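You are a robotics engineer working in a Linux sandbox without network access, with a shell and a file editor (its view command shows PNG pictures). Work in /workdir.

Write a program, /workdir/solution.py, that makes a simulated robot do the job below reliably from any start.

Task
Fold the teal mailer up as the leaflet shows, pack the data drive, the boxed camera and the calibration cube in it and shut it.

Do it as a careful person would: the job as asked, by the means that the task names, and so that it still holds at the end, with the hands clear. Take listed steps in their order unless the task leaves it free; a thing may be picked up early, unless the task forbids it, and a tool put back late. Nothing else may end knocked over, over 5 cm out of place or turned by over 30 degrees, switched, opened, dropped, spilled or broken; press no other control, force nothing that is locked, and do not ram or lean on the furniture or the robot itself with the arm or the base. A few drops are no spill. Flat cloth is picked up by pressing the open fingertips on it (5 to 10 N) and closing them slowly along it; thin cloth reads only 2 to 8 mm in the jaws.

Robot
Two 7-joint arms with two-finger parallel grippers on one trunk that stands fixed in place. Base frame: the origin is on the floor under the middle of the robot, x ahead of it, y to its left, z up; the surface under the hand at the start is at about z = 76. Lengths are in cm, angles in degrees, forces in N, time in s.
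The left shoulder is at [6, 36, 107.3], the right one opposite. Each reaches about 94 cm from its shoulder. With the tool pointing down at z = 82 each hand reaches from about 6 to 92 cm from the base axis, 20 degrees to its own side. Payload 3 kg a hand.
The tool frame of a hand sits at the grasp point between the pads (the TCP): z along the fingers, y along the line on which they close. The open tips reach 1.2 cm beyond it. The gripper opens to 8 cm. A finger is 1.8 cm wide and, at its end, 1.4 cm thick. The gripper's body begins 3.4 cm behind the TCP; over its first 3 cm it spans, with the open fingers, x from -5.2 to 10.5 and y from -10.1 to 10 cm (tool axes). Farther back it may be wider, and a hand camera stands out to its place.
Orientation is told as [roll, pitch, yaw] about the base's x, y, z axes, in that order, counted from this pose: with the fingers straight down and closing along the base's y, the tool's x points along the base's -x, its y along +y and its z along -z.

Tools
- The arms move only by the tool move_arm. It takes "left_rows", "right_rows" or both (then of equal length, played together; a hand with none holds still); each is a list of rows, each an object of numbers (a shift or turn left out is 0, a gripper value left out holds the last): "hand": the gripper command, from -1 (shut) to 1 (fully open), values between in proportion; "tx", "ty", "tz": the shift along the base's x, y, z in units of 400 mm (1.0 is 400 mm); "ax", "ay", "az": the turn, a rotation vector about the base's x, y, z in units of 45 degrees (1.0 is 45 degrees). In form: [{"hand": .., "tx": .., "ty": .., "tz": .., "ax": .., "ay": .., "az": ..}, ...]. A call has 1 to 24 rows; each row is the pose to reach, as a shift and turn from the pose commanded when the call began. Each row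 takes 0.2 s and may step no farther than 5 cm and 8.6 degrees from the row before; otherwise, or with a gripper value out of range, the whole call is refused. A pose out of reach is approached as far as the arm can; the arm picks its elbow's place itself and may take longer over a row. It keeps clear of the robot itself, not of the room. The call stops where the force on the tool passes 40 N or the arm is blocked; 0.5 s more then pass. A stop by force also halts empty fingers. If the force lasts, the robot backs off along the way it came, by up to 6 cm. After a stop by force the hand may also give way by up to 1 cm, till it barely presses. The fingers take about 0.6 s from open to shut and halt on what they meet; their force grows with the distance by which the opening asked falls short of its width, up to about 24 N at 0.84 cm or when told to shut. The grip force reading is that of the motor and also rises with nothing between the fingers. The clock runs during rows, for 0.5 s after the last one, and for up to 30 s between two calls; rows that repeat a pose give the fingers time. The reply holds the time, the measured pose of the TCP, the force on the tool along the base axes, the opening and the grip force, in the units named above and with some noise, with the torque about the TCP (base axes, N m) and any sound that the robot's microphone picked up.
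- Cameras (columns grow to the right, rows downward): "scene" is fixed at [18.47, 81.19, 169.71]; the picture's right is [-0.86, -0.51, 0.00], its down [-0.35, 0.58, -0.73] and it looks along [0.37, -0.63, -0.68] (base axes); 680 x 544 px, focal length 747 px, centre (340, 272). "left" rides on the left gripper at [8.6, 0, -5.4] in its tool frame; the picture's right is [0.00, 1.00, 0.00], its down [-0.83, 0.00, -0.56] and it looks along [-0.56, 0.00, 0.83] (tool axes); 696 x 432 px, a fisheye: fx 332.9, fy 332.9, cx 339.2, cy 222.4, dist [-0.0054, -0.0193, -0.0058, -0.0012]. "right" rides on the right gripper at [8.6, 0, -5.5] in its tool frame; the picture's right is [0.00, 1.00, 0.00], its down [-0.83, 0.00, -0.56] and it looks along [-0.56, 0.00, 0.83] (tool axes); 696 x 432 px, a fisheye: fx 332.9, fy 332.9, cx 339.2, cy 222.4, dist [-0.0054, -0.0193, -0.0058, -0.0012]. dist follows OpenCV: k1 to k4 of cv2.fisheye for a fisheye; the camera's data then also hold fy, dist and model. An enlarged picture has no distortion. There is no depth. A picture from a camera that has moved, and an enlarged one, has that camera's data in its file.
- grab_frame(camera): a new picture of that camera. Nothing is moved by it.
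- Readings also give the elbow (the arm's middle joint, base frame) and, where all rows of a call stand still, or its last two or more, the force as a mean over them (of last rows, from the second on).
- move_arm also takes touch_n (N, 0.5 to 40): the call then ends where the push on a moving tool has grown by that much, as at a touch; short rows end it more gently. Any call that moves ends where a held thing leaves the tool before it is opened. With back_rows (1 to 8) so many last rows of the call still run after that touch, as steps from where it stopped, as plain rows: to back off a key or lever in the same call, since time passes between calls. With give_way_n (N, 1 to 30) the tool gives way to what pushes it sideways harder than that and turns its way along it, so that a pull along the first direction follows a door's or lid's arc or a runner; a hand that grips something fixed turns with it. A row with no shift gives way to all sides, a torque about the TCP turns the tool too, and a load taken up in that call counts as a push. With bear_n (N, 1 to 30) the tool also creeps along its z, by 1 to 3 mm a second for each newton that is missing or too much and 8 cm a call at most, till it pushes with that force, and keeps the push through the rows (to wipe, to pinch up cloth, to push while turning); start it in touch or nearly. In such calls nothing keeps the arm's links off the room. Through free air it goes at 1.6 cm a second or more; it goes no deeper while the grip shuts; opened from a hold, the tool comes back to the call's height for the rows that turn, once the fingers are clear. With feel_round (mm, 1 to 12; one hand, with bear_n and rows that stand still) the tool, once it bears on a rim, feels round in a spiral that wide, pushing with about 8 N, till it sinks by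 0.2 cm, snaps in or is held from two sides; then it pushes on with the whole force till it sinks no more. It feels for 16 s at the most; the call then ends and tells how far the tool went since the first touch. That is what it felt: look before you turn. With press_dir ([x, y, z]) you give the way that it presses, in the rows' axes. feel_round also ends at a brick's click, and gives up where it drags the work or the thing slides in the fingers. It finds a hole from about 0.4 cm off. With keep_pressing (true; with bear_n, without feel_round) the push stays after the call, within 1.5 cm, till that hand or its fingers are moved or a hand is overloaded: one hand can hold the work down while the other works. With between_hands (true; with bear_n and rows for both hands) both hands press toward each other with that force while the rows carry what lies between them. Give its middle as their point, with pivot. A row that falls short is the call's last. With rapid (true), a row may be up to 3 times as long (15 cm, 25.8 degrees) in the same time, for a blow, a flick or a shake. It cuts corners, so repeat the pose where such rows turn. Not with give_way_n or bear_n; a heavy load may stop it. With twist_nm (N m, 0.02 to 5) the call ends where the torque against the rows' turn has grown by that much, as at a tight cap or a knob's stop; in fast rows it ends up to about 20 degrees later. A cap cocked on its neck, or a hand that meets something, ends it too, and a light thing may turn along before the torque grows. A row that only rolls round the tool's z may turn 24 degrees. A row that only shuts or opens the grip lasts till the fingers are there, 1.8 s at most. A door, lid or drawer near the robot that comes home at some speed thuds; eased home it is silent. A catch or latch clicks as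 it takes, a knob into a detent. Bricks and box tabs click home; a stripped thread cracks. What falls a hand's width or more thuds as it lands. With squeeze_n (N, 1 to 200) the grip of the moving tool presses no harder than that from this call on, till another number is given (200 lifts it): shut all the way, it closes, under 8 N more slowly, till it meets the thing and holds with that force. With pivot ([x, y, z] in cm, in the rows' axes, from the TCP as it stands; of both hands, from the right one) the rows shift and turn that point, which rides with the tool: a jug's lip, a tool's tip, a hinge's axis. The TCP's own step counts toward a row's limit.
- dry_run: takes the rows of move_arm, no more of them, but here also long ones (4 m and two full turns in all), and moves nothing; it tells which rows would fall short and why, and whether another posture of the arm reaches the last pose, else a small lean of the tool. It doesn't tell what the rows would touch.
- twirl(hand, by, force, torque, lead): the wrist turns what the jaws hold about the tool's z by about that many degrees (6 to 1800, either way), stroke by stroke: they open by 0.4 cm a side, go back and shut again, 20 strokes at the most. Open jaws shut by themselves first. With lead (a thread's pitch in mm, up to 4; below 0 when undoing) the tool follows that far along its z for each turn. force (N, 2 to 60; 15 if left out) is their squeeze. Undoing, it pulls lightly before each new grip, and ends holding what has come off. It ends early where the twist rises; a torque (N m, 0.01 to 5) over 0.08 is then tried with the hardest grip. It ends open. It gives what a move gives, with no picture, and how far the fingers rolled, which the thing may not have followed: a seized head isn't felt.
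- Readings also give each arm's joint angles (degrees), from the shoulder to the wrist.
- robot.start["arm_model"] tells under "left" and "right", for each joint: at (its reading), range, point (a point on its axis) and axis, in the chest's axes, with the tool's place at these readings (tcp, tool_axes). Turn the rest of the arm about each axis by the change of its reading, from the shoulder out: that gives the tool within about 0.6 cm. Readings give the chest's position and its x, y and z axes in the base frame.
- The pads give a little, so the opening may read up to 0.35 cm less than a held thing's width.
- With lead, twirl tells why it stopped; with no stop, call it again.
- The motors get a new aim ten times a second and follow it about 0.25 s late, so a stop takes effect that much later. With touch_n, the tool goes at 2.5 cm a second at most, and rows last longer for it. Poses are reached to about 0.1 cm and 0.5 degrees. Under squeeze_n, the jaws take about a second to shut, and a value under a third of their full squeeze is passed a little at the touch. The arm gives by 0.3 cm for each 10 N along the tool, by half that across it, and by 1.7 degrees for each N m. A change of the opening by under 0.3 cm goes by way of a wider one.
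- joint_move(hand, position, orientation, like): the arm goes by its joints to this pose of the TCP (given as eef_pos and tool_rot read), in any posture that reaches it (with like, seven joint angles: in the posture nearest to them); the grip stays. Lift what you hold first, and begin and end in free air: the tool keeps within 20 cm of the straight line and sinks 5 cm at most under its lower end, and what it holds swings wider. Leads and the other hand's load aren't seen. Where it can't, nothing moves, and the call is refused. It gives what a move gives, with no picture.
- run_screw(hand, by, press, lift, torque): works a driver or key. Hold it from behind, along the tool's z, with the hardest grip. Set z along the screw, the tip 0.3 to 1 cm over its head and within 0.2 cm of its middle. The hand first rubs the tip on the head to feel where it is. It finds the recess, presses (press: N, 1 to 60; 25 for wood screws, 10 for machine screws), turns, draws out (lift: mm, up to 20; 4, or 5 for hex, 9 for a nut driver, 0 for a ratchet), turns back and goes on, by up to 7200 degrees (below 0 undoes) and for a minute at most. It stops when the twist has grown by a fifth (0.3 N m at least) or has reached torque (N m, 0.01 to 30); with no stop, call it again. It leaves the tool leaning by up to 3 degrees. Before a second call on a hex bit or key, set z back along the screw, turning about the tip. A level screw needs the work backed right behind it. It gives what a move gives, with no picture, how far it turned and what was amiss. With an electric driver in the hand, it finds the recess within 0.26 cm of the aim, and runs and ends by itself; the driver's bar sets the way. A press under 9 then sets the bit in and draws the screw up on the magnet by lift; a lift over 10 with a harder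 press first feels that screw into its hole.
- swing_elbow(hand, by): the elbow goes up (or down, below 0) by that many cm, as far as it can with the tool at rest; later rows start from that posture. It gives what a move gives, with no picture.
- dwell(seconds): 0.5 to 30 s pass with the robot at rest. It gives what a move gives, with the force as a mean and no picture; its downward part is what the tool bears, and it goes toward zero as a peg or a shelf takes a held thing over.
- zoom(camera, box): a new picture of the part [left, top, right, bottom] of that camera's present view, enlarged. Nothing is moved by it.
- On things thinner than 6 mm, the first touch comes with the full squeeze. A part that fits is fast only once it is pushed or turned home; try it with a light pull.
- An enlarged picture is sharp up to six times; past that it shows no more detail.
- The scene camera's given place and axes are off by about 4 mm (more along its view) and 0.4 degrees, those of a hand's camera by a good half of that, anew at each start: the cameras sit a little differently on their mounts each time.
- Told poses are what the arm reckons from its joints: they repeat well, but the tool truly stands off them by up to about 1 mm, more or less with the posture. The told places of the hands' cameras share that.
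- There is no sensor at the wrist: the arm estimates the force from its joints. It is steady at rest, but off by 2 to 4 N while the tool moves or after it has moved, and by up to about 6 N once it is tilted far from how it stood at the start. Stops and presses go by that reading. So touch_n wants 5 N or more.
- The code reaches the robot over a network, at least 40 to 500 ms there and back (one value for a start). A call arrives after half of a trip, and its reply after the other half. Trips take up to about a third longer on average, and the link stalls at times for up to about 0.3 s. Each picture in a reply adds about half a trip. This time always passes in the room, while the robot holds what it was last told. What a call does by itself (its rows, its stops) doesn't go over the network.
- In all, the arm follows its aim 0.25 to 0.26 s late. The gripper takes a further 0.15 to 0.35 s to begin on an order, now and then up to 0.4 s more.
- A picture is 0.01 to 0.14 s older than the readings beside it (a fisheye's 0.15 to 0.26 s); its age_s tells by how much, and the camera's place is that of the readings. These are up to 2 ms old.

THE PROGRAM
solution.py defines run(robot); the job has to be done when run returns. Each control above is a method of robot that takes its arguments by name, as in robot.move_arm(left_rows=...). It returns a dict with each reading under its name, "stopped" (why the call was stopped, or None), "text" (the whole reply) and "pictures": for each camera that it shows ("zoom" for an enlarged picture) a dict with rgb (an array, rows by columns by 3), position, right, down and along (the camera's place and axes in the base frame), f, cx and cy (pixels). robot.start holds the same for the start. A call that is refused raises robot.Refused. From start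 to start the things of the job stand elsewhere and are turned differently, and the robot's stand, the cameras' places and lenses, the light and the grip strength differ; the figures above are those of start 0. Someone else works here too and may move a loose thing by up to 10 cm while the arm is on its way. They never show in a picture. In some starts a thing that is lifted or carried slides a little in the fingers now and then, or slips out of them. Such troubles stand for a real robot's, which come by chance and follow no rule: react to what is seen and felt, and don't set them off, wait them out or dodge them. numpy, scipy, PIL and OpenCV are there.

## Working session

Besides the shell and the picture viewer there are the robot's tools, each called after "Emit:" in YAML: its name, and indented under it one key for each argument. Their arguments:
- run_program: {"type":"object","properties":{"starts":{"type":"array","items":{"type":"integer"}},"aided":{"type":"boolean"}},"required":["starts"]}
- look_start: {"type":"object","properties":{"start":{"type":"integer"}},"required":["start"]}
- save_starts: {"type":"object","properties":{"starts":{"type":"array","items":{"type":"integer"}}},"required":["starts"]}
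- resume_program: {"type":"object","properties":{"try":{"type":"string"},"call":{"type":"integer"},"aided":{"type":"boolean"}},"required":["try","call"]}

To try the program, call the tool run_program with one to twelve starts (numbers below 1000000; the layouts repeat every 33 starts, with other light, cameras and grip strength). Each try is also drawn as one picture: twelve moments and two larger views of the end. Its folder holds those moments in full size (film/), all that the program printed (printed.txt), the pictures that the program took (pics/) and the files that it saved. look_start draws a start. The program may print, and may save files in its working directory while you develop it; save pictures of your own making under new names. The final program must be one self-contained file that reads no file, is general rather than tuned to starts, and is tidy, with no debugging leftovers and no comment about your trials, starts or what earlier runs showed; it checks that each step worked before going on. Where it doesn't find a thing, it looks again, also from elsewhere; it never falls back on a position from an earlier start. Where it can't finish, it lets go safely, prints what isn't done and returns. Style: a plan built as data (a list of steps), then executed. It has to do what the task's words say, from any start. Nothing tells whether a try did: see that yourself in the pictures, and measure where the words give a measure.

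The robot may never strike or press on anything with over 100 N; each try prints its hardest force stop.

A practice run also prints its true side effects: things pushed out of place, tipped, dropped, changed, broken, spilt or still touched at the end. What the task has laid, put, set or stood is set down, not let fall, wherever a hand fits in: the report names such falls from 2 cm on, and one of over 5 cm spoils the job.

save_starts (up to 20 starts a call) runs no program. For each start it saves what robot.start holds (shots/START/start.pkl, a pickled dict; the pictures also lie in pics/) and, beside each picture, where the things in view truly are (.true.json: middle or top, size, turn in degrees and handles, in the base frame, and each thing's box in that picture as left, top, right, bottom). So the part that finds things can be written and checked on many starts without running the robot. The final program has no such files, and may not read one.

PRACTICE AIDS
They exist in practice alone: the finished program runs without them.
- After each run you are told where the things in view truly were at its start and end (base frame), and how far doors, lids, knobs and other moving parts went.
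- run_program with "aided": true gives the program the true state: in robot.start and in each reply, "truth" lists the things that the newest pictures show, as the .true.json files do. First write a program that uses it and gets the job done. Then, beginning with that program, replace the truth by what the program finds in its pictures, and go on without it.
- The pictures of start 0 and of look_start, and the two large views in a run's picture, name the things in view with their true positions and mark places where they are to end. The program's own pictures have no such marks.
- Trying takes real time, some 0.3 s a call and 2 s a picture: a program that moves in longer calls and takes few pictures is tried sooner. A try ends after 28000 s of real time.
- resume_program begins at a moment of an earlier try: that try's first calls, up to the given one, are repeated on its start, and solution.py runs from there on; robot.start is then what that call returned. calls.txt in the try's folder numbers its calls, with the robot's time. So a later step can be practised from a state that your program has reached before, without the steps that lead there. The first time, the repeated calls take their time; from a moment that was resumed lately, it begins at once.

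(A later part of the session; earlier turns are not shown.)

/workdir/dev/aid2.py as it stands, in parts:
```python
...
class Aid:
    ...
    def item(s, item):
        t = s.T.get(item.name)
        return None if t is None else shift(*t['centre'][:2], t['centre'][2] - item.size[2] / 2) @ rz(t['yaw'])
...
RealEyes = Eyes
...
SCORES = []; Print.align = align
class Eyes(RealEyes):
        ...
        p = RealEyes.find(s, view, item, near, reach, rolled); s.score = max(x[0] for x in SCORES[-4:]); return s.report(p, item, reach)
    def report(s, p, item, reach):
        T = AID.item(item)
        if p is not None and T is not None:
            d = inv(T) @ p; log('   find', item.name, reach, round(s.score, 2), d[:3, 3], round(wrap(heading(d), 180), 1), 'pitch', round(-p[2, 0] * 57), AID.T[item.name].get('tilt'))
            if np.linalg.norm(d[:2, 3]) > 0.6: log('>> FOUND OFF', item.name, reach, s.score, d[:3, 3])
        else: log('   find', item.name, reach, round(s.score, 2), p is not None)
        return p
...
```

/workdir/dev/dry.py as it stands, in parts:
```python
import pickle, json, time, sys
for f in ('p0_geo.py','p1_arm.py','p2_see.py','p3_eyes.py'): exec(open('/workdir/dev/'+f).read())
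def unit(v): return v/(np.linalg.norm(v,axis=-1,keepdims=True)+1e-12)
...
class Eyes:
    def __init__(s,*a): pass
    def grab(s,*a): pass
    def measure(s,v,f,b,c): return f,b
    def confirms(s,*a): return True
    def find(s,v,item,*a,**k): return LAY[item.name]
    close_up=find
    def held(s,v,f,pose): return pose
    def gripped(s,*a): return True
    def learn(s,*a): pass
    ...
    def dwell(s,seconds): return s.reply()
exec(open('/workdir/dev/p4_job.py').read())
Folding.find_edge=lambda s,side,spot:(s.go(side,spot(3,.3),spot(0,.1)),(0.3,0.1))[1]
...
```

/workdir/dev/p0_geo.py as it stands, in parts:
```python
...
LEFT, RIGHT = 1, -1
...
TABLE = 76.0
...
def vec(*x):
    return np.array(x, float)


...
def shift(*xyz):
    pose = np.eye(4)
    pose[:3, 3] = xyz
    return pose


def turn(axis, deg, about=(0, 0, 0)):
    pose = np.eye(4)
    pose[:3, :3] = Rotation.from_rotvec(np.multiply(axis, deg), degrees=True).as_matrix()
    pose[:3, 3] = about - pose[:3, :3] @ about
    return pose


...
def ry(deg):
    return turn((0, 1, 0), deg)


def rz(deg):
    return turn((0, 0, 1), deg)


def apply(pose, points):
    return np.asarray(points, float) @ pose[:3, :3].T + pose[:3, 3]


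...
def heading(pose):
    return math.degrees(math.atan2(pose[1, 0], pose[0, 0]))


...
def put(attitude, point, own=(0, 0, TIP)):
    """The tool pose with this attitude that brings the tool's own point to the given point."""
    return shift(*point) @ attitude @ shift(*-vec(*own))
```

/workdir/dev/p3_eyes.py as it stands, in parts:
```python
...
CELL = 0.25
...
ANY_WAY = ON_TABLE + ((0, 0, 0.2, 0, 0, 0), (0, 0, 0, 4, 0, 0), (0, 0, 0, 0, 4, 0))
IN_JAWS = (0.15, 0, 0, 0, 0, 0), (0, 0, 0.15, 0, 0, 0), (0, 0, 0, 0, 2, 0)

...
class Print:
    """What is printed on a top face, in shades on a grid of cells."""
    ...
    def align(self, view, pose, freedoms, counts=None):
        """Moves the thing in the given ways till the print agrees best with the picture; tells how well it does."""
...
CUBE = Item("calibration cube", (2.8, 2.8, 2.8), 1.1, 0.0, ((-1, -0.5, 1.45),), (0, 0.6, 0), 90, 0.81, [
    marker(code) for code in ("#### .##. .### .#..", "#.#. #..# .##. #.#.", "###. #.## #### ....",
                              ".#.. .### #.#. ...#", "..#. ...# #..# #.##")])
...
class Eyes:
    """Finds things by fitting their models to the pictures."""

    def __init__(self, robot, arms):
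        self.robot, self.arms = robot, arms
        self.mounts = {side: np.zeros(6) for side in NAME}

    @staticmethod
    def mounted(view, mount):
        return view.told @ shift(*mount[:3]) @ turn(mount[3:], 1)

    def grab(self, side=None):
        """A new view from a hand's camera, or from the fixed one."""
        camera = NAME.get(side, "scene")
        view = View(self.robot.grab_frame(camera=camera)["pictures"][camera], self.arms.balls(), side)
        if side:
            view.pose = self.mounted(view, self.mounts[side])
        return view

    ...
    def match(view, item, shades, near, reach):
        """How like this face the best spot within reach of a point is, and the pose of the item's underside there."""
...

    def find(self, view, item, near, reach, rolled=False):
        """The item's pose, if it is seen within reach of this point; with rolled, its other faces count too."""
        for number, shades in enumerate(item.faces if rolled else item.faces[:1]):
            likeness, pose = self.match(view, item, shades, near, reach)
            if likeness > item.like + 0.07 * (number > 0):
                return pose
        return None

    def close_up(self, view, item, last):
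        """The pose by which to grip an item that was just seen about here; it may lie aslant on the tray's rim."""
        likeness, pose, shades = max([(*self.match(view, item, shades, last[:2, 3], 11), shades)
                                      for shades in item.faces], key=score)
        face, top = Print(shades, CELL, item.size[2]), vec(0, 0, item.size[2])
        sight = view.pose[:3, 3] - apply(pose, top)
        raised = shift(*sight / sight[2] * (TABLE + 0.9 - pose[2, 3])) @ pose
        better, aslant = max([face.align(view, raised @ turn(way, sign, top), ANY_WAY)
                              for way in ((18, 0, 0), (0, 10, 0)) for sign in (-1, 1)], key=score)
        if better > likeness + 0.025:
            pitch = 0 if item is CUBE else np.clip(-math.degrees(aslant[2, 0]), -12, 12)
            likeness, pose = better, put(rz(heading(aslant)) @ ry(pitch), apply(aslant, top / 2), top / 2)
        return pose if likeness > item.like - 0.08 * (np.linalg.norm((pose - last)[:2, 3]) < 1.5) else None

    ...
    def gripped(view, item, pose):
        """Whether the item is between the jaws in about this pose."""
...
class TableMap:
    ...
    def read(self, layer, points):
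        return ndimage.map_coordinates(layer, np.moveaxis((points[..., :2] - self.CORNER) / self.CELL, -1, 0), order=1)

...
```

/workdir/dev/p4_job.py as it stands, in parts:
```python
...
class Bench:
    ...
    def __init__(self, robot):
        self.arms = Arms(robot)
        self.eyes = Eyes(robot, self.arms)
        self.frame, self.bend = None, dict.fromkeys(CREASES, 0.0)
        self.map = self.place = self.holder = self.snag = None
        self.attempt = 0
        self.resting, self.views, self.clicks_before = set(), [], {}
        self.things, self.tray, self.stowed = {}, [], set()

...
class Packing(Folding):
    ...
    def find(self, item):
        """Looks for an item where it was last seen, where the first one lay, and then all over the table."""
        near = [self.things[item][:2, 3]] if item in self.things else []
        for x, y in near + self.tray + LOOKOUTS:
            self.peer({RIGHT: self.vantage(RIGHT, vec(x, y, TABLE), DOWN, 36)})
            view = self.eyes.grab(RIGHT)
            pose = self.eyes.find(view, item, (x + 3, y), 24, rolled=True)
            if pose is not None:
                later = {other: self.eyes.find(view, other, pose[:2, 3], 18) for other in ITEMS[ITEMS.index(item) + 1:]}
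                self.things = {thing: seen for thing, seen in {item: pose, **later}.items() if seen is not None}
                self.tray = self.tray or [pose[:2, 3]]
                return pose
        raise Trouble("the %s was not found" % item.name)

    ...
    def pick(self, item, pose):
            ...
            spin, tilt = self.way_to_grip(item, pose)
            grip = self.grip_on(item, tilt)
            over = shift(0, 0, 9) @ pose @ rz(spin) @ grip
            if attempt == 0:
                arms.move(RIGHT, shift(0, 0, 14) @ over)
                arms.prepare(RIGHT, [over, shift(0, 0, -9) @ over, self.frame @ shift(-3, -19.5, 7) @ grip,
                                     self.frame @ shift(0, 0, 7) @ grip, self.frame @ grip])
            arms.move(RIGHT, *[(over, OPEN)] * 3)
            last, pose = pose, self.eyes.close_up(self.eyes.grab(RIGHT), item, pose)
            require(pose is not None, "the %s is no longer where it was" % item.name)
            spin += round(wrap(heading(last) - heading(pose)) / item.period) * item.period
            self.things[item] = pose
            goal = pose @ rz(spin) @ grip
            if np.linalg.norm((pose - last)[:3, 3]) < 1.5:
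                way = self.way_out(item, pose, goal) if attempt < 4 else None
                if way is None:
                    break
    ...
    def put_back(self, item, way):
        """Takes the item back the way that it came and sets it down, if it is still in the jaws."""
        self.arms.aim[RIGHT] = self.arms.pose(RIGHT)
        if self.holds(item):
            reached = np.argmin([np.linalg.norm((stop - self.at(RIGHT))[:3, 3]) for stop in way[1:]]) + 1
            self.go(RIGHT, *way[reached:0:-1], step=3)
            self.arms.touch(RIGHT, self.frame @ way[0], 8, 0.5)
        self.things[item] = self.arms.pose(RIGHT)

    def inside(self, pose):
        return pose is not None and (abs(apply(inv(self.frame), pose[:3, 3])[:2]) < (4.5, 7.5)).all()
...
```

```bash
cd /workdir/dev; export OMP_NUM_THREADS=1; python - <<'E'
s=open('p3_eyes.py').read()
def rep(a,b,n=1):
    global s
    assert s.count(a)==n,(s.count(a),a); s=s.replace(a,b)
a=s.index('    def find(self, view, item'); b=s.index('    @staticmethod\n    def gripped(')
s=s[:a]+'''    def find(self, view, item, near, reach):
        """The pose of an item that lies flat, if it is seen within reach of this point."""
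        likeness, pose = self.match(view, item, item.faces[0], near, reach)
        return pose if likeness > item.like else None

    def find_anyhow(self, view, item, near, reach, sure=0.0):
        """The same for one that may have rolled over or lie on something; gives the pose by which to grip it."""
        likeness, pose, shades = max([(*self.match(view, item, shades, near, reach), shades)
                                      for shades in item.faces], key=score)
        face, top = Print(shades, CELL, item.size[2]), vec(0, 0, item.size[2])
        sight = view.pose[:3, 3] - apply(pose, top)
        starts = [shift(*sight / sight[2] * (TABLE + height - pose[2, 3])) @ pose @ turn(tilt, sign, top)
                  for height, tilt in PROPPED for sign in (-1, 1)]
        better, aslant = max([face.align(view, start, ANY_WAY) for start in starts], key=score)
        if better > likeness + 0.025:
            pitch = 0 if item is CUBE else np.clip(-math.degrees(aslant[2, 0]), -12, 12)
            likeness, pose = better, put(rz(heading(aslant)) @ ry(pitch), apply(aslant, top / 2), top / 2)
        return pose if likeness > item.like - sure * (np.linalg.norm(pose[:2, 3] - near) < 1.5) else None

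'''+s[b:]
rep('''IN_JAWS = (''','''PROPPED = (0.9, (18, 0, 0)), (0.9, (0, 10, 0)), (1.6, (35, 0, 0)), (3, (0, 5, 0))      # on the rim or another item
IN_JAWS = (''')
open('p3_eyes.py','w').write(s)
s=open('p4_job.py').read()
rep('''            pose = self.eyes.find(view, item, (x + 3, y), 24, rolled=True)
''','''            pose = (self.eyes.find_anyhow if item in self.fallen else self.eyes.find)(view, item, (x + 3, y), 24)
''')
rep('self.eyes.close_up(self.eyes.grab(RIGHT), item, pose)','self.eyes.find_anyhow(self.eyes.grab(RIGHT), item, pose[:2, 3], 11, 0.08)')
rep('self.things, self.tray, self.stowed = {}, [], set()','self.things, self.tray, self.stowed, self.fallen = {}, [], set(), set()')
rep('''        self.things[item] = self.arms.pose(RIGHT)
''','''        self.things[item] = self.arms.pose(RIGHT)
        self.fallen.add(item)
''')
open('p4_job.py','w').write(s)
s=open('aid2.py').read()
a=s.index('    def close_up('); b=s.index('    def report(')
s=s[:a]+'''    def find_anyhow(s, view, item, near, reach, *a):
        p = RealEyes.find_anyhow(s, view, item, near, reach, *a); s.score = max(x[0] for x in SCORES[-12:]); return s.report(p, item, reach)
    def find(s, view, item, near, reach):
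        p = RealEyes.find(s, view, item, near, reach); s.score = max(x[0] for x in SCORES[-4:]); return s.report(p, item, reach)
'''+s[b:]
open('aid2.py','w').write(s)
s=open('dry.py').read()
rep("close_up=find","find_anyhow=find")
open('dry.py','w').write(s)
E
ls; cat r*.py | grep -n -i -B2 -A12 "RESUME" | head -50
```

```text
aid.py
aid2.py
b.sh
dry.py
e1.py
e2.py
e3.py
e4.py
e4b.py
e5.py
e6.py
e7.py
e8.py
emu.py
final_068.py
g2.py
k1.py
k2.py
kin.py
lab.py
lay.py
lib0.py
mkres.py
model.py
mont.py
old
p0_geo.py
p1_arm.py
p2_see.py
p3_eyes.bak066
p3_eyes.py
p4_job.bak066
p4_job.py
p5_plan.py
rect.py
res.py
s1.py
s1_old.py
s2.py
s3.py
t1.py
t2.py
t3.py
tc.py
tcal.py
tf.py
th.py
th2.py
ti.py
tm.py
tmv.py
view.py
x_drag.py
x_slide.py
xl.py
```

```bash
cd /workdir/dev; ls -la; cat b.sh; wc -l p*.py aid2.py; cat p3_eyes.py
```

```text
total 476
drwxr-xr-x 3 agent agent  4096 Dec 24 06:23 .
drwxr-xr-x 9 agent agent  4096 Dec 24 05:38 ..
-rw-r--r-- 1 agent agent  4212 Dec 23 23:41 aid.py
-rw-r--r-- 1 agent agent  9955 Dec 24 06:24 aid2.py
-rwxr-xr-x 1 agent agent   375 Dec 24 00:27 b.sh
-rw-r--r-- 1 agent agent  3808 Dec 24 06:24 dry.py
-rw-r--r-- 1 agent agent   866 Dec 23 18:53 e1.py
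-rw-r--r-- 1 agent agent  1356 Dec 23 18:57 e2.py
-rw-r--r-- 1 agent agent  1062 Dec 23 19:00 e3.py
-rw-r--r-- 1 agent agent  1693 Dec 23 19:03 e4.py
-rw-r--r-- 1 agent agent  1428 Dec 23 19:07 e4b.py
-rw-r--r-- 1 agent agent  1090 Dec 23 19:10 e5.py
-rw-r--r-- 1 agent agent  1696 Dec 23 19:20 e6.py
-rw-r--r-- 1 agent agent   684 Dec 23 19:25 e7.py
-rw-r--r-- 1 agent agent  1258 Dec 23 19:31 e8.py
-rw-r--r-- 1 agent agent  2248 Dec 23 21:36 emu.py
-rw-r--r-- 1 agent agent 84002 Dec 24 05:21 final_068.py
-rw-r--r-- 1 agent agent  1656 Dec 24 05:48 g2.py
-rw-r--r-- 1 agent agent   534 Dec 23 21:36 k1.py
-rw-r--r-- 1 agent agent   951 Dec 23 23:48 k2.py
-rw-r--r-- 1 agent agent  2706 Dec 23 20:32 kin.py
-rw-r--r-- 1 agent agent  2808 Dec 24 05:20 lab.py
-rw-r--r-- 1 agent agent   935 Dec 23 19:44 lay.py
-rw-r--r-- 1 agent agent  4390 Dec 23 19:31 lib0.py
-rw-r--r-- 1 agent agent   336 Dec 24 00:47 mkres.py
-rw-r--r-- 1 agent agent  1434 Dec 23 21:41 model.py
-rw-r--r-- 1 agent agent   396 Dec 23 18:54 mont.py
drwxr-xr-x 2 agent agent  4096 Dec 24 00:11 old
-rw-r--r-- 1 agent agent  5810 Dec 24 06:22 p0_geo.py
-rw-r--r-- 1 agent agent 12313 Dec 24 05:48 p1_arm.py
-rw-r--r-- 1 agent agent  9223 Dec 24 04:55 p2_see.py
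-rw-r--r-- 1 agent agent 18424 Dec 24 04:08 p3_eyes.bak066
-rw-r--r-- 1 agent agent 21220 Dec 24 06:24 p3_eyes.py
-rw-r--r-- 1 agent agent 34073 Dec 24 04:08 p4_job.bak066
-rw-r--r-- 1 agent agent 39288 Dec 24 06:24 p4_job.py
-rw-r--r-- 1 agent agent  2917 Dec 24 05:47 p5_plan.py
-rw-r--r-- 1 agent agent  1122 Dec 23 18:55 rect.py
-rw-r--r-- 1 agent agent  1013 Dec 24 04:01 res.py
-rw-r--r-- 1 agent agent 12354 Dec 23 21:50 s1.py
-rw-r--r-- 1 agent agent  5802 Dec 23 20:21 s1_old.py
-rw-r--r-- 1 agent agent  4321 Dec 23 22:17 s2.py
-rw-r--r-- 1 agent agent  5331 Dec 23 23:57 s3.py
-rw-r--r-- 1 agent agent   202 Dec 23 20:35 t1.py
-rw-r--r-- 1 agent agent   359 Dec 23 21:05 t2.py
-rw-r--r-- 1 agent agent   310 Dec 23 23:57 t3.py
-rw-r--r-- 1 agent agent   522 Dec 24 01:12 tc.py
-rw-r--r-- 1 agent agent   754 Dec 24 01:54 tcal.py
-rw-r--r-- 1 agent agent  2082 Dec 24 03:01 tf.py
-rw-r--r-- 1 agent agent   941 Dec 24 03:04 th.py
-rw-r--r-- 1 agent agent  1452 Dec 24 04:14 th2.py
-rw-r--r-- 1 agent agent   634 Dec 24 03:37 ti.py
-rw-r--r-- 1 agent agent  2431 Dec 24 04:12 tm.py
-rw-r--r-- 1 agent agent   691 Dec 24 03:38 tmv.py
-rw-r--r-- 1 agent agent  3712 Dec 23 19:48 view.py
-rw-r--r-- 1 agent agent  1741 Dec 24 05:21 x_drag.py
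-rw-r--r-- 1 agent agent  1366 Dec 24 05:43 x_slide.py
-rw-r--r-- 1 agent agent  1005 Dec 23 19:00 xl.py
#!/bin/bash
# b.sh truth|own|final [extra files]
cd /workdir/dev; m=$1; shift
cat p0_geo.py p1_arm.py p2_see.py p3_eyes.py p4_job.py p5_plan.py > ../solution.py
if [ $m != final ]; then
  if [ $m = truth ]; then echo "TRUTH = True" >> ../solution.py; else echo "TRUTH = False" >> ../solution.py; fi
  cat aid2.py "$@" >> ../solution.py
fi
python -m py_compile ../solution.py
   172 p0_geo.py
   230 p1_arm.py
   179 p2_see.py
   403 p3_eyes.py
   779 p4_job.py
    68 p5_plan.py
   149 aid2.py
  1980 total


CREASES = [name for name in PANELS if name != "base"]
LEAST = dict.fromkeys(("lid", ("outer", LEFT), ("outer", RIGHT)), -1)      # creases that are never bent backward
ANYWHERE = (57, 14, 0), (9, 11, 17)        # the middle and the steps to each side of a search of the whole table
TRAY_FLOOR = TABLE + 0.38
CELL = 0.25
ON_TABLE = (0.15, 0, 0, 0, 0, 0), (0, 0.15, 0, 0, 0, 0), (0, 0, 0, 0, 0, 2)      # ways for an item to move
ANY_WAY = ON_TABLE + ((0, 0, 0.2, 0, 0, 0), (0, 0, 0, 4, 0, 0), (0, 0, 0, 0, 4, 0))
PROPPED = (0.9, (18, 0, 0)), (0.9, (0, 10, 0)), (1.6, (35, 0, 0)), (3, (0, 5, 0))      # on the rim or another item
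IN_JAWS = (0.15, 0, 0, 0, 0, 0), (0, 0, 0.15, 0, 0, 0), (0, 0, 0, 0, 2, 0)


def cells(counts, cell, height):
    """The middles of so many cells, round about the origin."""
    middles = (np.indices(counts).transpose(1, 2, 0) - (np.array(counts) - 1) / 2) * cell
    return np.dstack([middles, np.full(counts, height)])


def drawn(drawing):
    """Shades from a drawing with one letter to a cell, darkest to lightest."""
    return np.transpose([[".:-=+*#".index(letter) for letter in row] for row in drawing.split()][::-1])


def marker(code):
    """The shades of one of the cube's faces: the given squares in a black ring in a white one."""
    squares = np.kron(np.pad(np.pad(drawn(code) / 6, 1), 1, constant_values=1), np.ones((7, 7)))
    return ndimage.gaussian_filter(np.log(ndimage.gaussian_filter(squares, 1.5) + 0.25), 2)[3::5, 3::5]


class Print:
    """What is printed on a top face, in shades on a grid of cells."""

    def __init__(self, shades, cell, height, part=slice(None)):
        self.cell, self.height = cell, height
        self.points, shades = cells(shades.shape, cell, height)[part], shades[part]
        waves = [[unit(np.cos(np.pi * k * (np.arange(n) + 0.5) / n)) for k in range(1 + int(n * cell / 2.5))]
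                 for n in shades.shape]
        self.sheens = np.float32([np.outer(a, b) for a in waves[0] for b in waves[1]])
        shades = shades - np.tensordot(np.tensordot(self.sheens, shades), self.sheens, 1)
        self.shades = np.float32(shades / np.linalg.norm(shades))

    def likeness(self, patch):
        """The correlation with each window of a patch of cells, smooth changes of brightness left aside."""
        def fit(layer, pattern):
            return cv2.matchTemplate(layer, pattern, cv2.TM_CCORR)

        patch = np.float32(patch - patch.mean())
        rest = fit(patch ** 2 + 2e-4, np.ones_like(self.shades)) - sum(fit(patch, sheen) ** 2 for sheen in self.sheens)
        return fit(patch, self.shades) / np.sqrt(np.maximum(rest, 1e-2))

    def align(self, view, pose, freedoms, counts=None):
        """Moves the thing in the given ways till the print agrees best with the picture; tells how well it does."""
        layer, count = view.whiteness(apply(pose, (0, 0, self.height)), self.cell), len(freedoms)

        def moved(x):
            change = x @ np.array(freedoms)
            return pose @ shift(*change[:3]) @ turn(change[3:], 1, vec(0, 0, self.height))

        def unlike(x):
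            return 0.001 * x @ x - self.likeness(view.patch(layer, apply(moved(x), self.points))).item()

        start = min(grid([0] * count, [1.5] * count, counts or [0] * count), key=unlike)
        best = optimize.minimize(unlike, start, method="Nelder-Mead", options=dict(
            initial_simplex=start + np.eye(count + 1, count), xatol=0.03, fatol=1e-3))
        return 0.001 * best.x @ best.x - best.fun, moved(best.x)


@dataclass(eq=False)
class Item:
    name: str
    size: tuple
    depth: float        # how far below its top, and
    behind: float       # how far behind its middle the fingertips grip it
    route: tuple        # its underside's way in the box, on which the camera nudges the drive aside
    leeway: tuple       # how far to shift that way if it is blocked
    period: int         # the turn after which it has the same shape
    like: float         # the correlation that its print has with a picture of it at the least
    faces: list         # the shades of its top, then of the faces that may come up if it rolls over


DRIVE = Item("data drive", (8.0, 4.5, 1.8), 1.3, 0.6, ((0.5, -2.9, 1.35),), (0.4, 0.3, 0), 180, 0.92, [drawn("""
    ............................
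    ............................
    ............................
    ...::::::::::::::::::::::...
    ..-**********************-..
    ..=######################=..
    ..=#********************#=..
    ..=#********************#=..
    ..=######################=..
    ..-**********************-..
    ...::::::::::::::::::::::...
    ............................
    ............................
    ............................""")])
CAMERA = Item("boxed camera", (10.0, 3.6, 2.6), 1.4, 0.8,
              ((0, 2.4, 1.3), (0, -0.9, 1.3), (0, 3.4, 1.3), (0.4, 3.4, 0.6)), (0.4, 0, 0), 180, 0.755, [drawn("""
    ......................................
    ......................................
    .-**=+..........--.:-+:.......:::.....
    .=********=***+###*#+#*:....:-:::-....
    .=#+=##-#*#*#**++*#**#*.....-.....-...
    .-=..++*=-*:**===***=++:...::.....:...
    ...........................:.......:..
    ...........................::.....:...
    ..-:...:-....:.::.::::......-.....-...
    .--+====--.--=======-=......:--:--:...
    .:---=--::.--=-::----=:.......:::.....
    .....:................................
    ......................................""")])
CUBE = Item("calibration cube", (2.8, 2.8, 2.8), 1.1, 0.0, ((-1, -0.5, 1.45),), (0, 0.6, 0), 90, 0.81, [
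    marker(code) for code in ("#### .##. .### .#..", "#.#. #..# .##. #.#.", "###. #.## #### ....",
                              ".#.. .### #.#. ...#", "..#. ...# #..# #.##")])
ITEMS = DRIVE, CAMERA, CUBE


def lying(x, y, yaw, z=TABLE):
    return shift(x, y, z) @ rz(yaw)


def carried_by(name):
    """The panel and all panels that hang on it."""
    return [name] + [panel for child in CREASES if PANELS[child][0] == name for panel in carried_by(child)]


def bent_to(bend, name, angle):
    """These creases with one of them changed; a side wall is upright only when it is doubled over."""
    bend = {**bend, name: angle}
    if name[0] == "outer":
        bend["top", name[1]] = np.interp(angle, (30, 45, 80), (0, 42, 86))
        bend["inner", name[1]] = np.interp(angle, (30, 45, 80), (0, 45, 94))
    return bend


def score(match):
    return match[0]


def softened(misses, scale):
    """Misses, with those far beyond the scale counting for little."""
    return np.sign(misses) * scale * np.sqrt(np.log1p((misses / scale) ** 2))


def spread(points, places):
    """The points, in base axes, at each of the places (x, y, yaw) on the table."""
    turned = (points[:, 0] + 1j * points[:, 1]) * np.exp(1j * np.radians(places[:, 2:]))
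    return np.stack([turned.real + places[:, :1], turned.imag + places[:, 1:2],
                     np.broadcast_to(points[:, 2] + TABLE, turned.shape)], -1)


def grid(middle, steps, counts):
    axes = [m + step * np.arange(-count, count + 1) for m, step, count in zip(middle, steps, counts)]
    return np.stack(np.meshgrid(*axes, indexing="ij"), -1).reshape(-1, len(axes))


class Eyes:
    """Finds things by fitting their models to the pictures."""

    def __init__(self, robot, arms):
        self.robot, self.arms = robot, arms
        self.mounts = {side: np.zeros(6) for side in NAME}

    @staticmethod
    def mounted(view, mount):
        return view.told @ shift(*mount[:3]) @ turn(mount[3:], 1)

    def grab(self, side=None):
        """A new view from a hand's camera, or from the fixed one."""
        camera = NAME.get(side, "scene")
        view = View(self.robot.grab_frame(camera=camera)["pictures"][camera], self.arms.balls(), side)
        if side:
            view.pose = self.mounted(view, self.mounts[side])
        return view

    @staticmethod
    def outlines(views, parts, names, reach):
        return [Outline(view, parts, names, view.signal, view.teal, reach) for view in views]

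    def support(self, views, frame, bend, names=PANELS):
        """The share of the model's outline that lies on edges in the pictures."""
        found = np.concatenate([o.support() for o in self.outlines(views, mailer_parts(frame, bend), names, 3)])
        return found.sum() / (len(found) + 10)

    @staticmethod
    def search(views, bend, middle, counts):
        """The place, round about the given one, at which the mailer covers the most teal."""
        points = np.vstack([apply(pose, solid.inside) for pose, solid in mailer_parts(np.eye(4), bend).values()])
        places = [middle]
        for steps, kept in (((3, 3, 10), 80), ((1, 1, 3), 5), ((0.4, 0.4, 1), 1)):
            places, counts = np.vstack([grid(place, steps, counts) for place in places]), (2, 2, 2)
            spots = spread(points, places)
            places = places[np.argsort(-sum(view.read(view.mailer, spots).sum(1) for view in views))[:kept]]
        return lying(*places[0])

    def fit(self, views, frame, bend, creases, names=PANELS, reaches=(8, 4, 2.5)):
        """Refines the mailer's place and these creases till the outline of the named panels lies on the edges."""
        def state(x):
            changed = {name: max(bend[name] + d, LEAST.get(name, -90)) for name, d in zip(creases, x[3:])}
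            return frame @ lying(*x[:3], 0), {**bend, **changed}

        def misses(x):
            parts = mailer_parts(*state(x))
            return np.concatenate([o.misses(parts, o.view.pose) for o in outlines] + [x[:3], x[3:] / 6])

        x = np.zeros(3 + len(creases))
        for reach in reaches:
            outlines = self.outlines(views, mailer_parts(*state(x)), names, reach)
            x = optimize.least_squares(misses, x, loss="cauchy", f_scale=reach / 4, max_nfev=8).x
        return state(x)

    def merit(self, views, frame, bend, names):
        """How well the mailer in this state covers the teal, and the named panels lie on edges."""
        parts = mailer_parts(frame, bend)
        cover = sum(cv2.sumElems(view.mailer * view.silhouette(parts))[0] for view in views)
        return cover / 25 + sum((o.found * np.exp(-(o.offset / 2.5) ** 2) - 0.4).sum()
                                for o in self.outlines(views, parts, names, 4))

    def scan(self, views, frame, bend, name):
        """Sets one crease to about the expected angle, unless another agrees clearly better with the pictures."""
        def best(angles):
            return max((self.merit(views, frame, bent_to(bend, name, angle), carried_by(name))
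                        - min(12, 0.1 * (angle - bend[name]) ** 2), angle) for angle in angles)

        near = np.arange(-3, 3.1)
        return bent_to(bend, name, max(best(bend[name] + near), best(best(np.arange(-16, 125, 4.0))[1] + near))[1])

    def settle(self, views, frame, bend, creases):
        """The mailer's state, from a fair guess of its place; the listed creases may be at any angle."""
        moved = {panel for name in creases for panel in carried_by(name)}
        frame, _ = self.fit(views, frame, bend, [], [name for name in PANELS if name not in moved], (14, 8, 4))
        loose = list(dict.fromkeys([*creases, "back", "front"]))
        for name in loose:
            bend = self.scan(views, frame, bend, name)
        loose += [name for name in ("lid", ("outer", LEFT), ("outer", RIGHT)) if name not in loose]
        return self.fit(views, frame, bend, loose, reaches=(6, 4, 3, 2.5))

    def measure(self, views, frame, bend, creases):
        """The mailer's place and creases, or None if no state of it agrees with the pictures."""
        states = [self.settle(views, frame, bend, creases)]
        for guess in range(4):
            if self.support(views, *states[-1]) > 0.7:
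                break
            start = states[-1] if guess % 2 else (frame, bend)
            if guess != 1:
                start = self.search(views, start[1], (*frame[:2, 3], heading(frame)), (6, 6, 5)), start[1]
            states.append(self.settle(views, *start, creases))
        best = max(states, key=lambda state: self.merit(views, *state, PANELS))
        return best if self.support(views, *best) > 0.5 else None

    @staticmethod
    def confirms(view, frame, bend):
        """Whether the mailer covers clearly less teal at no place round about than where it is believed to be."""
        def cover(place):
            return cv2.sumElems(view.mailer * view.silhouette(mailer_parts(place, bend)))[0]

        near = max(cover(frame @ shift(*way, 0)) for way in grid((0, 0), (0.5, 0.5), (1, 1)))
        far = max(cover(frame @ shift(*way, 0)) for way in grid((0, 0), (1.6, 1.6), (1, 1)) if way.any())
        return near > max(far, 0)

    @staticmethod
    def match(view, item, shades, near, reach):
        """How like this face the best spot within reach of a point is, and the pose of the item's underside there."""
        layer, face = view.whiteness(vec(*near, TABLE), CELL), Print(shades, CELL, item.size[2])
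        area, matches = cells(tuple(np.add(shades.shape, 2 * round(reach / CELL))), CELL, face.height), []
        for yaw in range(0, 360, 5):
            pose = lying(*near, yaw, TRAY_FLOOR)
            likeness = face.likeness(view.patch(layer, apply(pose, area)))
            best = np.unravel_index(likeness.argmax(), likeness.shape)
            matches.append((likeness[best], pose @ shift(*(np.multiply(best, CELL) - reach), 0)))
        poses = []
        for _, pose in sorted(matches, key=score, reverse=True)[:4]:
            if view.read(view.wood, apply(pose, grid((0, 0, 0), np.add(item.size, 2) / 2, (1, 1, 0)))).mean() > 0.6:
                pose[2, 3] = TABLE
            poses.append(face.align(view, pose, ON_TABLE))
        return max(poses, key=score)

    def find(self, view, item, near, reach):
        """The pose of an item that lies flat, if it is seen within reach of this point."""
        likeness, pose = self.match(view, item, item.faces[0], near, reach)
        return pose if likeness > item.like else None

    def find_anyhow(self, view, item, near, reach, sure=0.0):
        """The same for one that may have rolled over or lie on something; gives the pose by which to grip it."""
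        likeness, pose, shades = max([(*self.match(view, item, shades, near, reach), shades)
                                      for shades in item.faces], key=score)
        face, top = Print(shades, CELL, item.size[2]), vec(0, 0, item.size[2])
        sight = view.pose[:3, 3] - apply(pose, top)
        starts = [shift(*sight / sight[2] * (TABLE + height - pose[2, 3])) @ pose @ turn(tilt, sign, top)
                  for height, tilt in PROPPED for sign in (-1, 1)]
        better, aslant = max([face.align(view, start, ANY_WAY) for start in starts], key=score)
        if better > likeness + 0.025:
            pitch = 0 if item is CUBE else np.clip(-math.degrees(aslant[2, 0]), -12, 12)
            likeness, pose = better, put(rz(heading(aslant)) @ ry(pitch), apply(aslant, top / 2), top / 2)
        return pose if likeness > item.like - sure * (np.linalg.norm(pose[:2, 3] - near) < 1.5) else None

    @staticmethod
    def gripped(view, item, pose):
        """Whether the item is between the jaws in about this pose."""
        for shades in item.faces:
            part = view.frames(apply(pose, cells(shades.shape, CELL, item.size[2])), 8).all(1)
            likeness, seen = Print(shades, CELL, item.size[2], part).align(view, pose, ON_TABLE, (3, 3, 0))
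            if likeness > 0.5 and np.linalg.norm((seen - pose)[:3, 3]) < 1:
                return True
        return False

    @staticmethod
    def learn(view, item, pose):
        """The item's print as this view shows it."""
        points = apply(pose, cells([round((length - 1) / 0.15) for length in item.size[:2]], 0.15, item.size[2]))
        layer = view.whiteness(apply(pose, (0, 0, item.size[2])), 0.15)
        return Print(view.patch(layer, points), 0.15, item.size[2], view.frames(points, 4).all(1))

    @staticmethod
    def held(view, face, pose):
        """The pose of a thing with this print that may have slid in the jaws."""
        likeness, pose = face.align(view, pose, IN_JAWS, (6, 5, 3))
        return pose if likeness > 0.62 else None

    def calibrate(self, views, frame):
        """Finds how the hands' cameras really sit, from views of the flat blank; tells where that lies."""
        def poses(x):
            return [self.mounted(view, x[3:9] if view.side == LEFT else x[9:]) for view in views]

        def misses(x):
            parts = mailer_parts(frame @ lying(*x[:3], 0), {})
            off = np.concatenate([o.misses(parts, pose) for o, pose in zip(outlines, poses(x))])
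            return np.r_[softened(off, reach / 4), x[3:] * np.tile((5, 5, 5, 12, 12, 12), 2)]

        x = np.zeros(15)
        for reach in (10, 5, 3, 2.5):
            for view, pose in zip(views, poses(x)):
                view.pose = pose
            outlines = self.outlines(views, mailer_parts(frame @ lying(*x[:3], 0), {}), PANELS, reach)
            x = optimize.least_squares(misses, x, max_nfev=10).x
        self.mounts = {LEFT: x[3:9], RIGHT: x[9:]}
        return frame @ lying(*x[:3], 0)


class TableMap:
    """Distances from the table's edge (inward), from what stands on it (room) and from its bare top (amid).

    The mailer's own place counts as bare.
    """

    CELL, CORNER, SHAPE = 0.5, vec(15, -70), (210, 290)

    def __init__(self, views, frame):
        spots = np.dstack([np.indices(self.SHAPE).transpose(1, 2, 0) * self.CELL + self.CORNER,
                           np.full(self.SHAPE, TABLE)])
        wood = np.any([view.read(view.wood, spots) > 0.5 for view in views], 0)
        blank = np.zeros(self.SHAPE, np.uint8)
        for _, _, _, outline in PANELS.values():
            corners = (apply(frame, [(*corner, 0) for corner in outline])[:, :2] - self.CORNER) / self.CELL
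            cv2.fillPoly(blank, [corners[:, ::-1].round().astype(np.int32)], 1)
        blank = ndimage.binary_dilation(blank)
        labels, _ = ndimage.label(ndimage.binary_opening(ndimage.binary_closing(wood | blank), iterations=2))
        bare = labels == np.bincount(labels[blank & (labels > 0)]).argmax()
        table = np.zeros(self.SHAPE, np.uint8)
        top = ndimage.binary_opening(bare & wood & ~ndimage.binary_dilation(blank), iterations=2)
        cv2.fillPoly(table, [cv2.convexHull(np.argwhere(top)[:, ::-1].astype(np.int32))], 1)
        self.inward = ndimage.distance_transform_edt(table) * self.CELL
        self.room = ndimage.distance_transform_edt(bare | (self.inward < 1.6)) * self.CELL
        self.amid = ndimage.distance_transform_edt(~bare) * self.CELL

    def read(self, layer, points):
        return ndimage.map_coordinates(layer, np.moveaxis((points[..., :2] - self.CORNER) / self.CELL, -1, 0), order=1)

    def best_place(self, frame, needs):
        """The handiest place that meets these needs and that the mailer can be slid to."""
        now = vec(*frame[:2, 3], heading(frame))
        places = np.vstack([now, grid((53, 16, 0), (1, 1, 4), (14, 18, 5))])
        points, needed = needs.room * (1, 1, 0), needs.room[:, 2]
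        cost = (((places - (53, 9, 0)) / (5, 8, 6)) ** 2).sum(1)
        cost += 40 * np.maximum(0, 0.8 - self.read(self.inward, spread(needs.feet, places)).min(1)) ** 2
        cost += 10 * np.maximum(0, needed - self.read(self.room, spread(points, places))).max(1) ** 2
        for side, point, distance in needs.reach:
            out = spread(np.array([point]), places)[:, 0, :2] - (SHOULDER[0], side * SHOULDER[1])
            cost += 4 * np.maximum(0, np.linalg.norm(out, axis=1) - distance) ** 2
        on_way = np.minimum(np.minimum(needed, 1.3), self.read(self.room, spread(points, now[None])))
        pinch, lack = vec(-HINGE_U, 0, 0)[None], 0
        for k in np.arange(1, 8) / 8:
            between = now + k * (places - now)
            between[:, :2] += (k * spread(pinch, places) + (1 - k) * spread(pinch, now[None])
                               - spread(pinch, between))[:, 0, :2]
            lack = np.maximum(lack, (on_way - self.read(self.room, spread(points, between))).max(1))
        cost += 15 * lack ** 2
        cost[0] -= 1
        return lying(*places[cost.argmin()])


# What a place has to offer: points (u, v, radius) with bare table round them, points that must be on the table,
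# and points with the farthest that they may be from a shoulder.
Needs = namedtuple("Needs", "room feet reach")
SHOULDER = 6, 36
WING_ROOM = [(6.4, s * 13.0, 7.0) for s in NAME]
LID_ROOM = [(u, s * v, room) for u, v, room in ((25.5, 3, 4.0), (25, 6, 2.0)) for s in NAME]
FLAT_ROOM = [(u, v, 1.8) for name in PANELS if name not in carried_by("lid")
             for u, v, _ in (*SLABS[name].corners[::2], *SLABS[name].points[::10])]
BLANK = Needs(np.array(FLAT_ROOM + LID_ROOM + WING_ROOM), np.array([(u, v, 0) for u in (-5.8, 5.8) for v in (-20, 20)]),
              [(LEFT, (22.2, 3, 0), 78.0)])
BOX = Needs(np.array([(u, v, 7.0) for u in (-3, 0, 5.7) for v in (-9.5, 9.5)] + WING_ROOM),
            np.array([(u, v, 0) for u in (-5.0, 5.8) for v in (-9.5, 9.5)]), [(RIGHT, (0, 3.4, 0), 79.0)])
```

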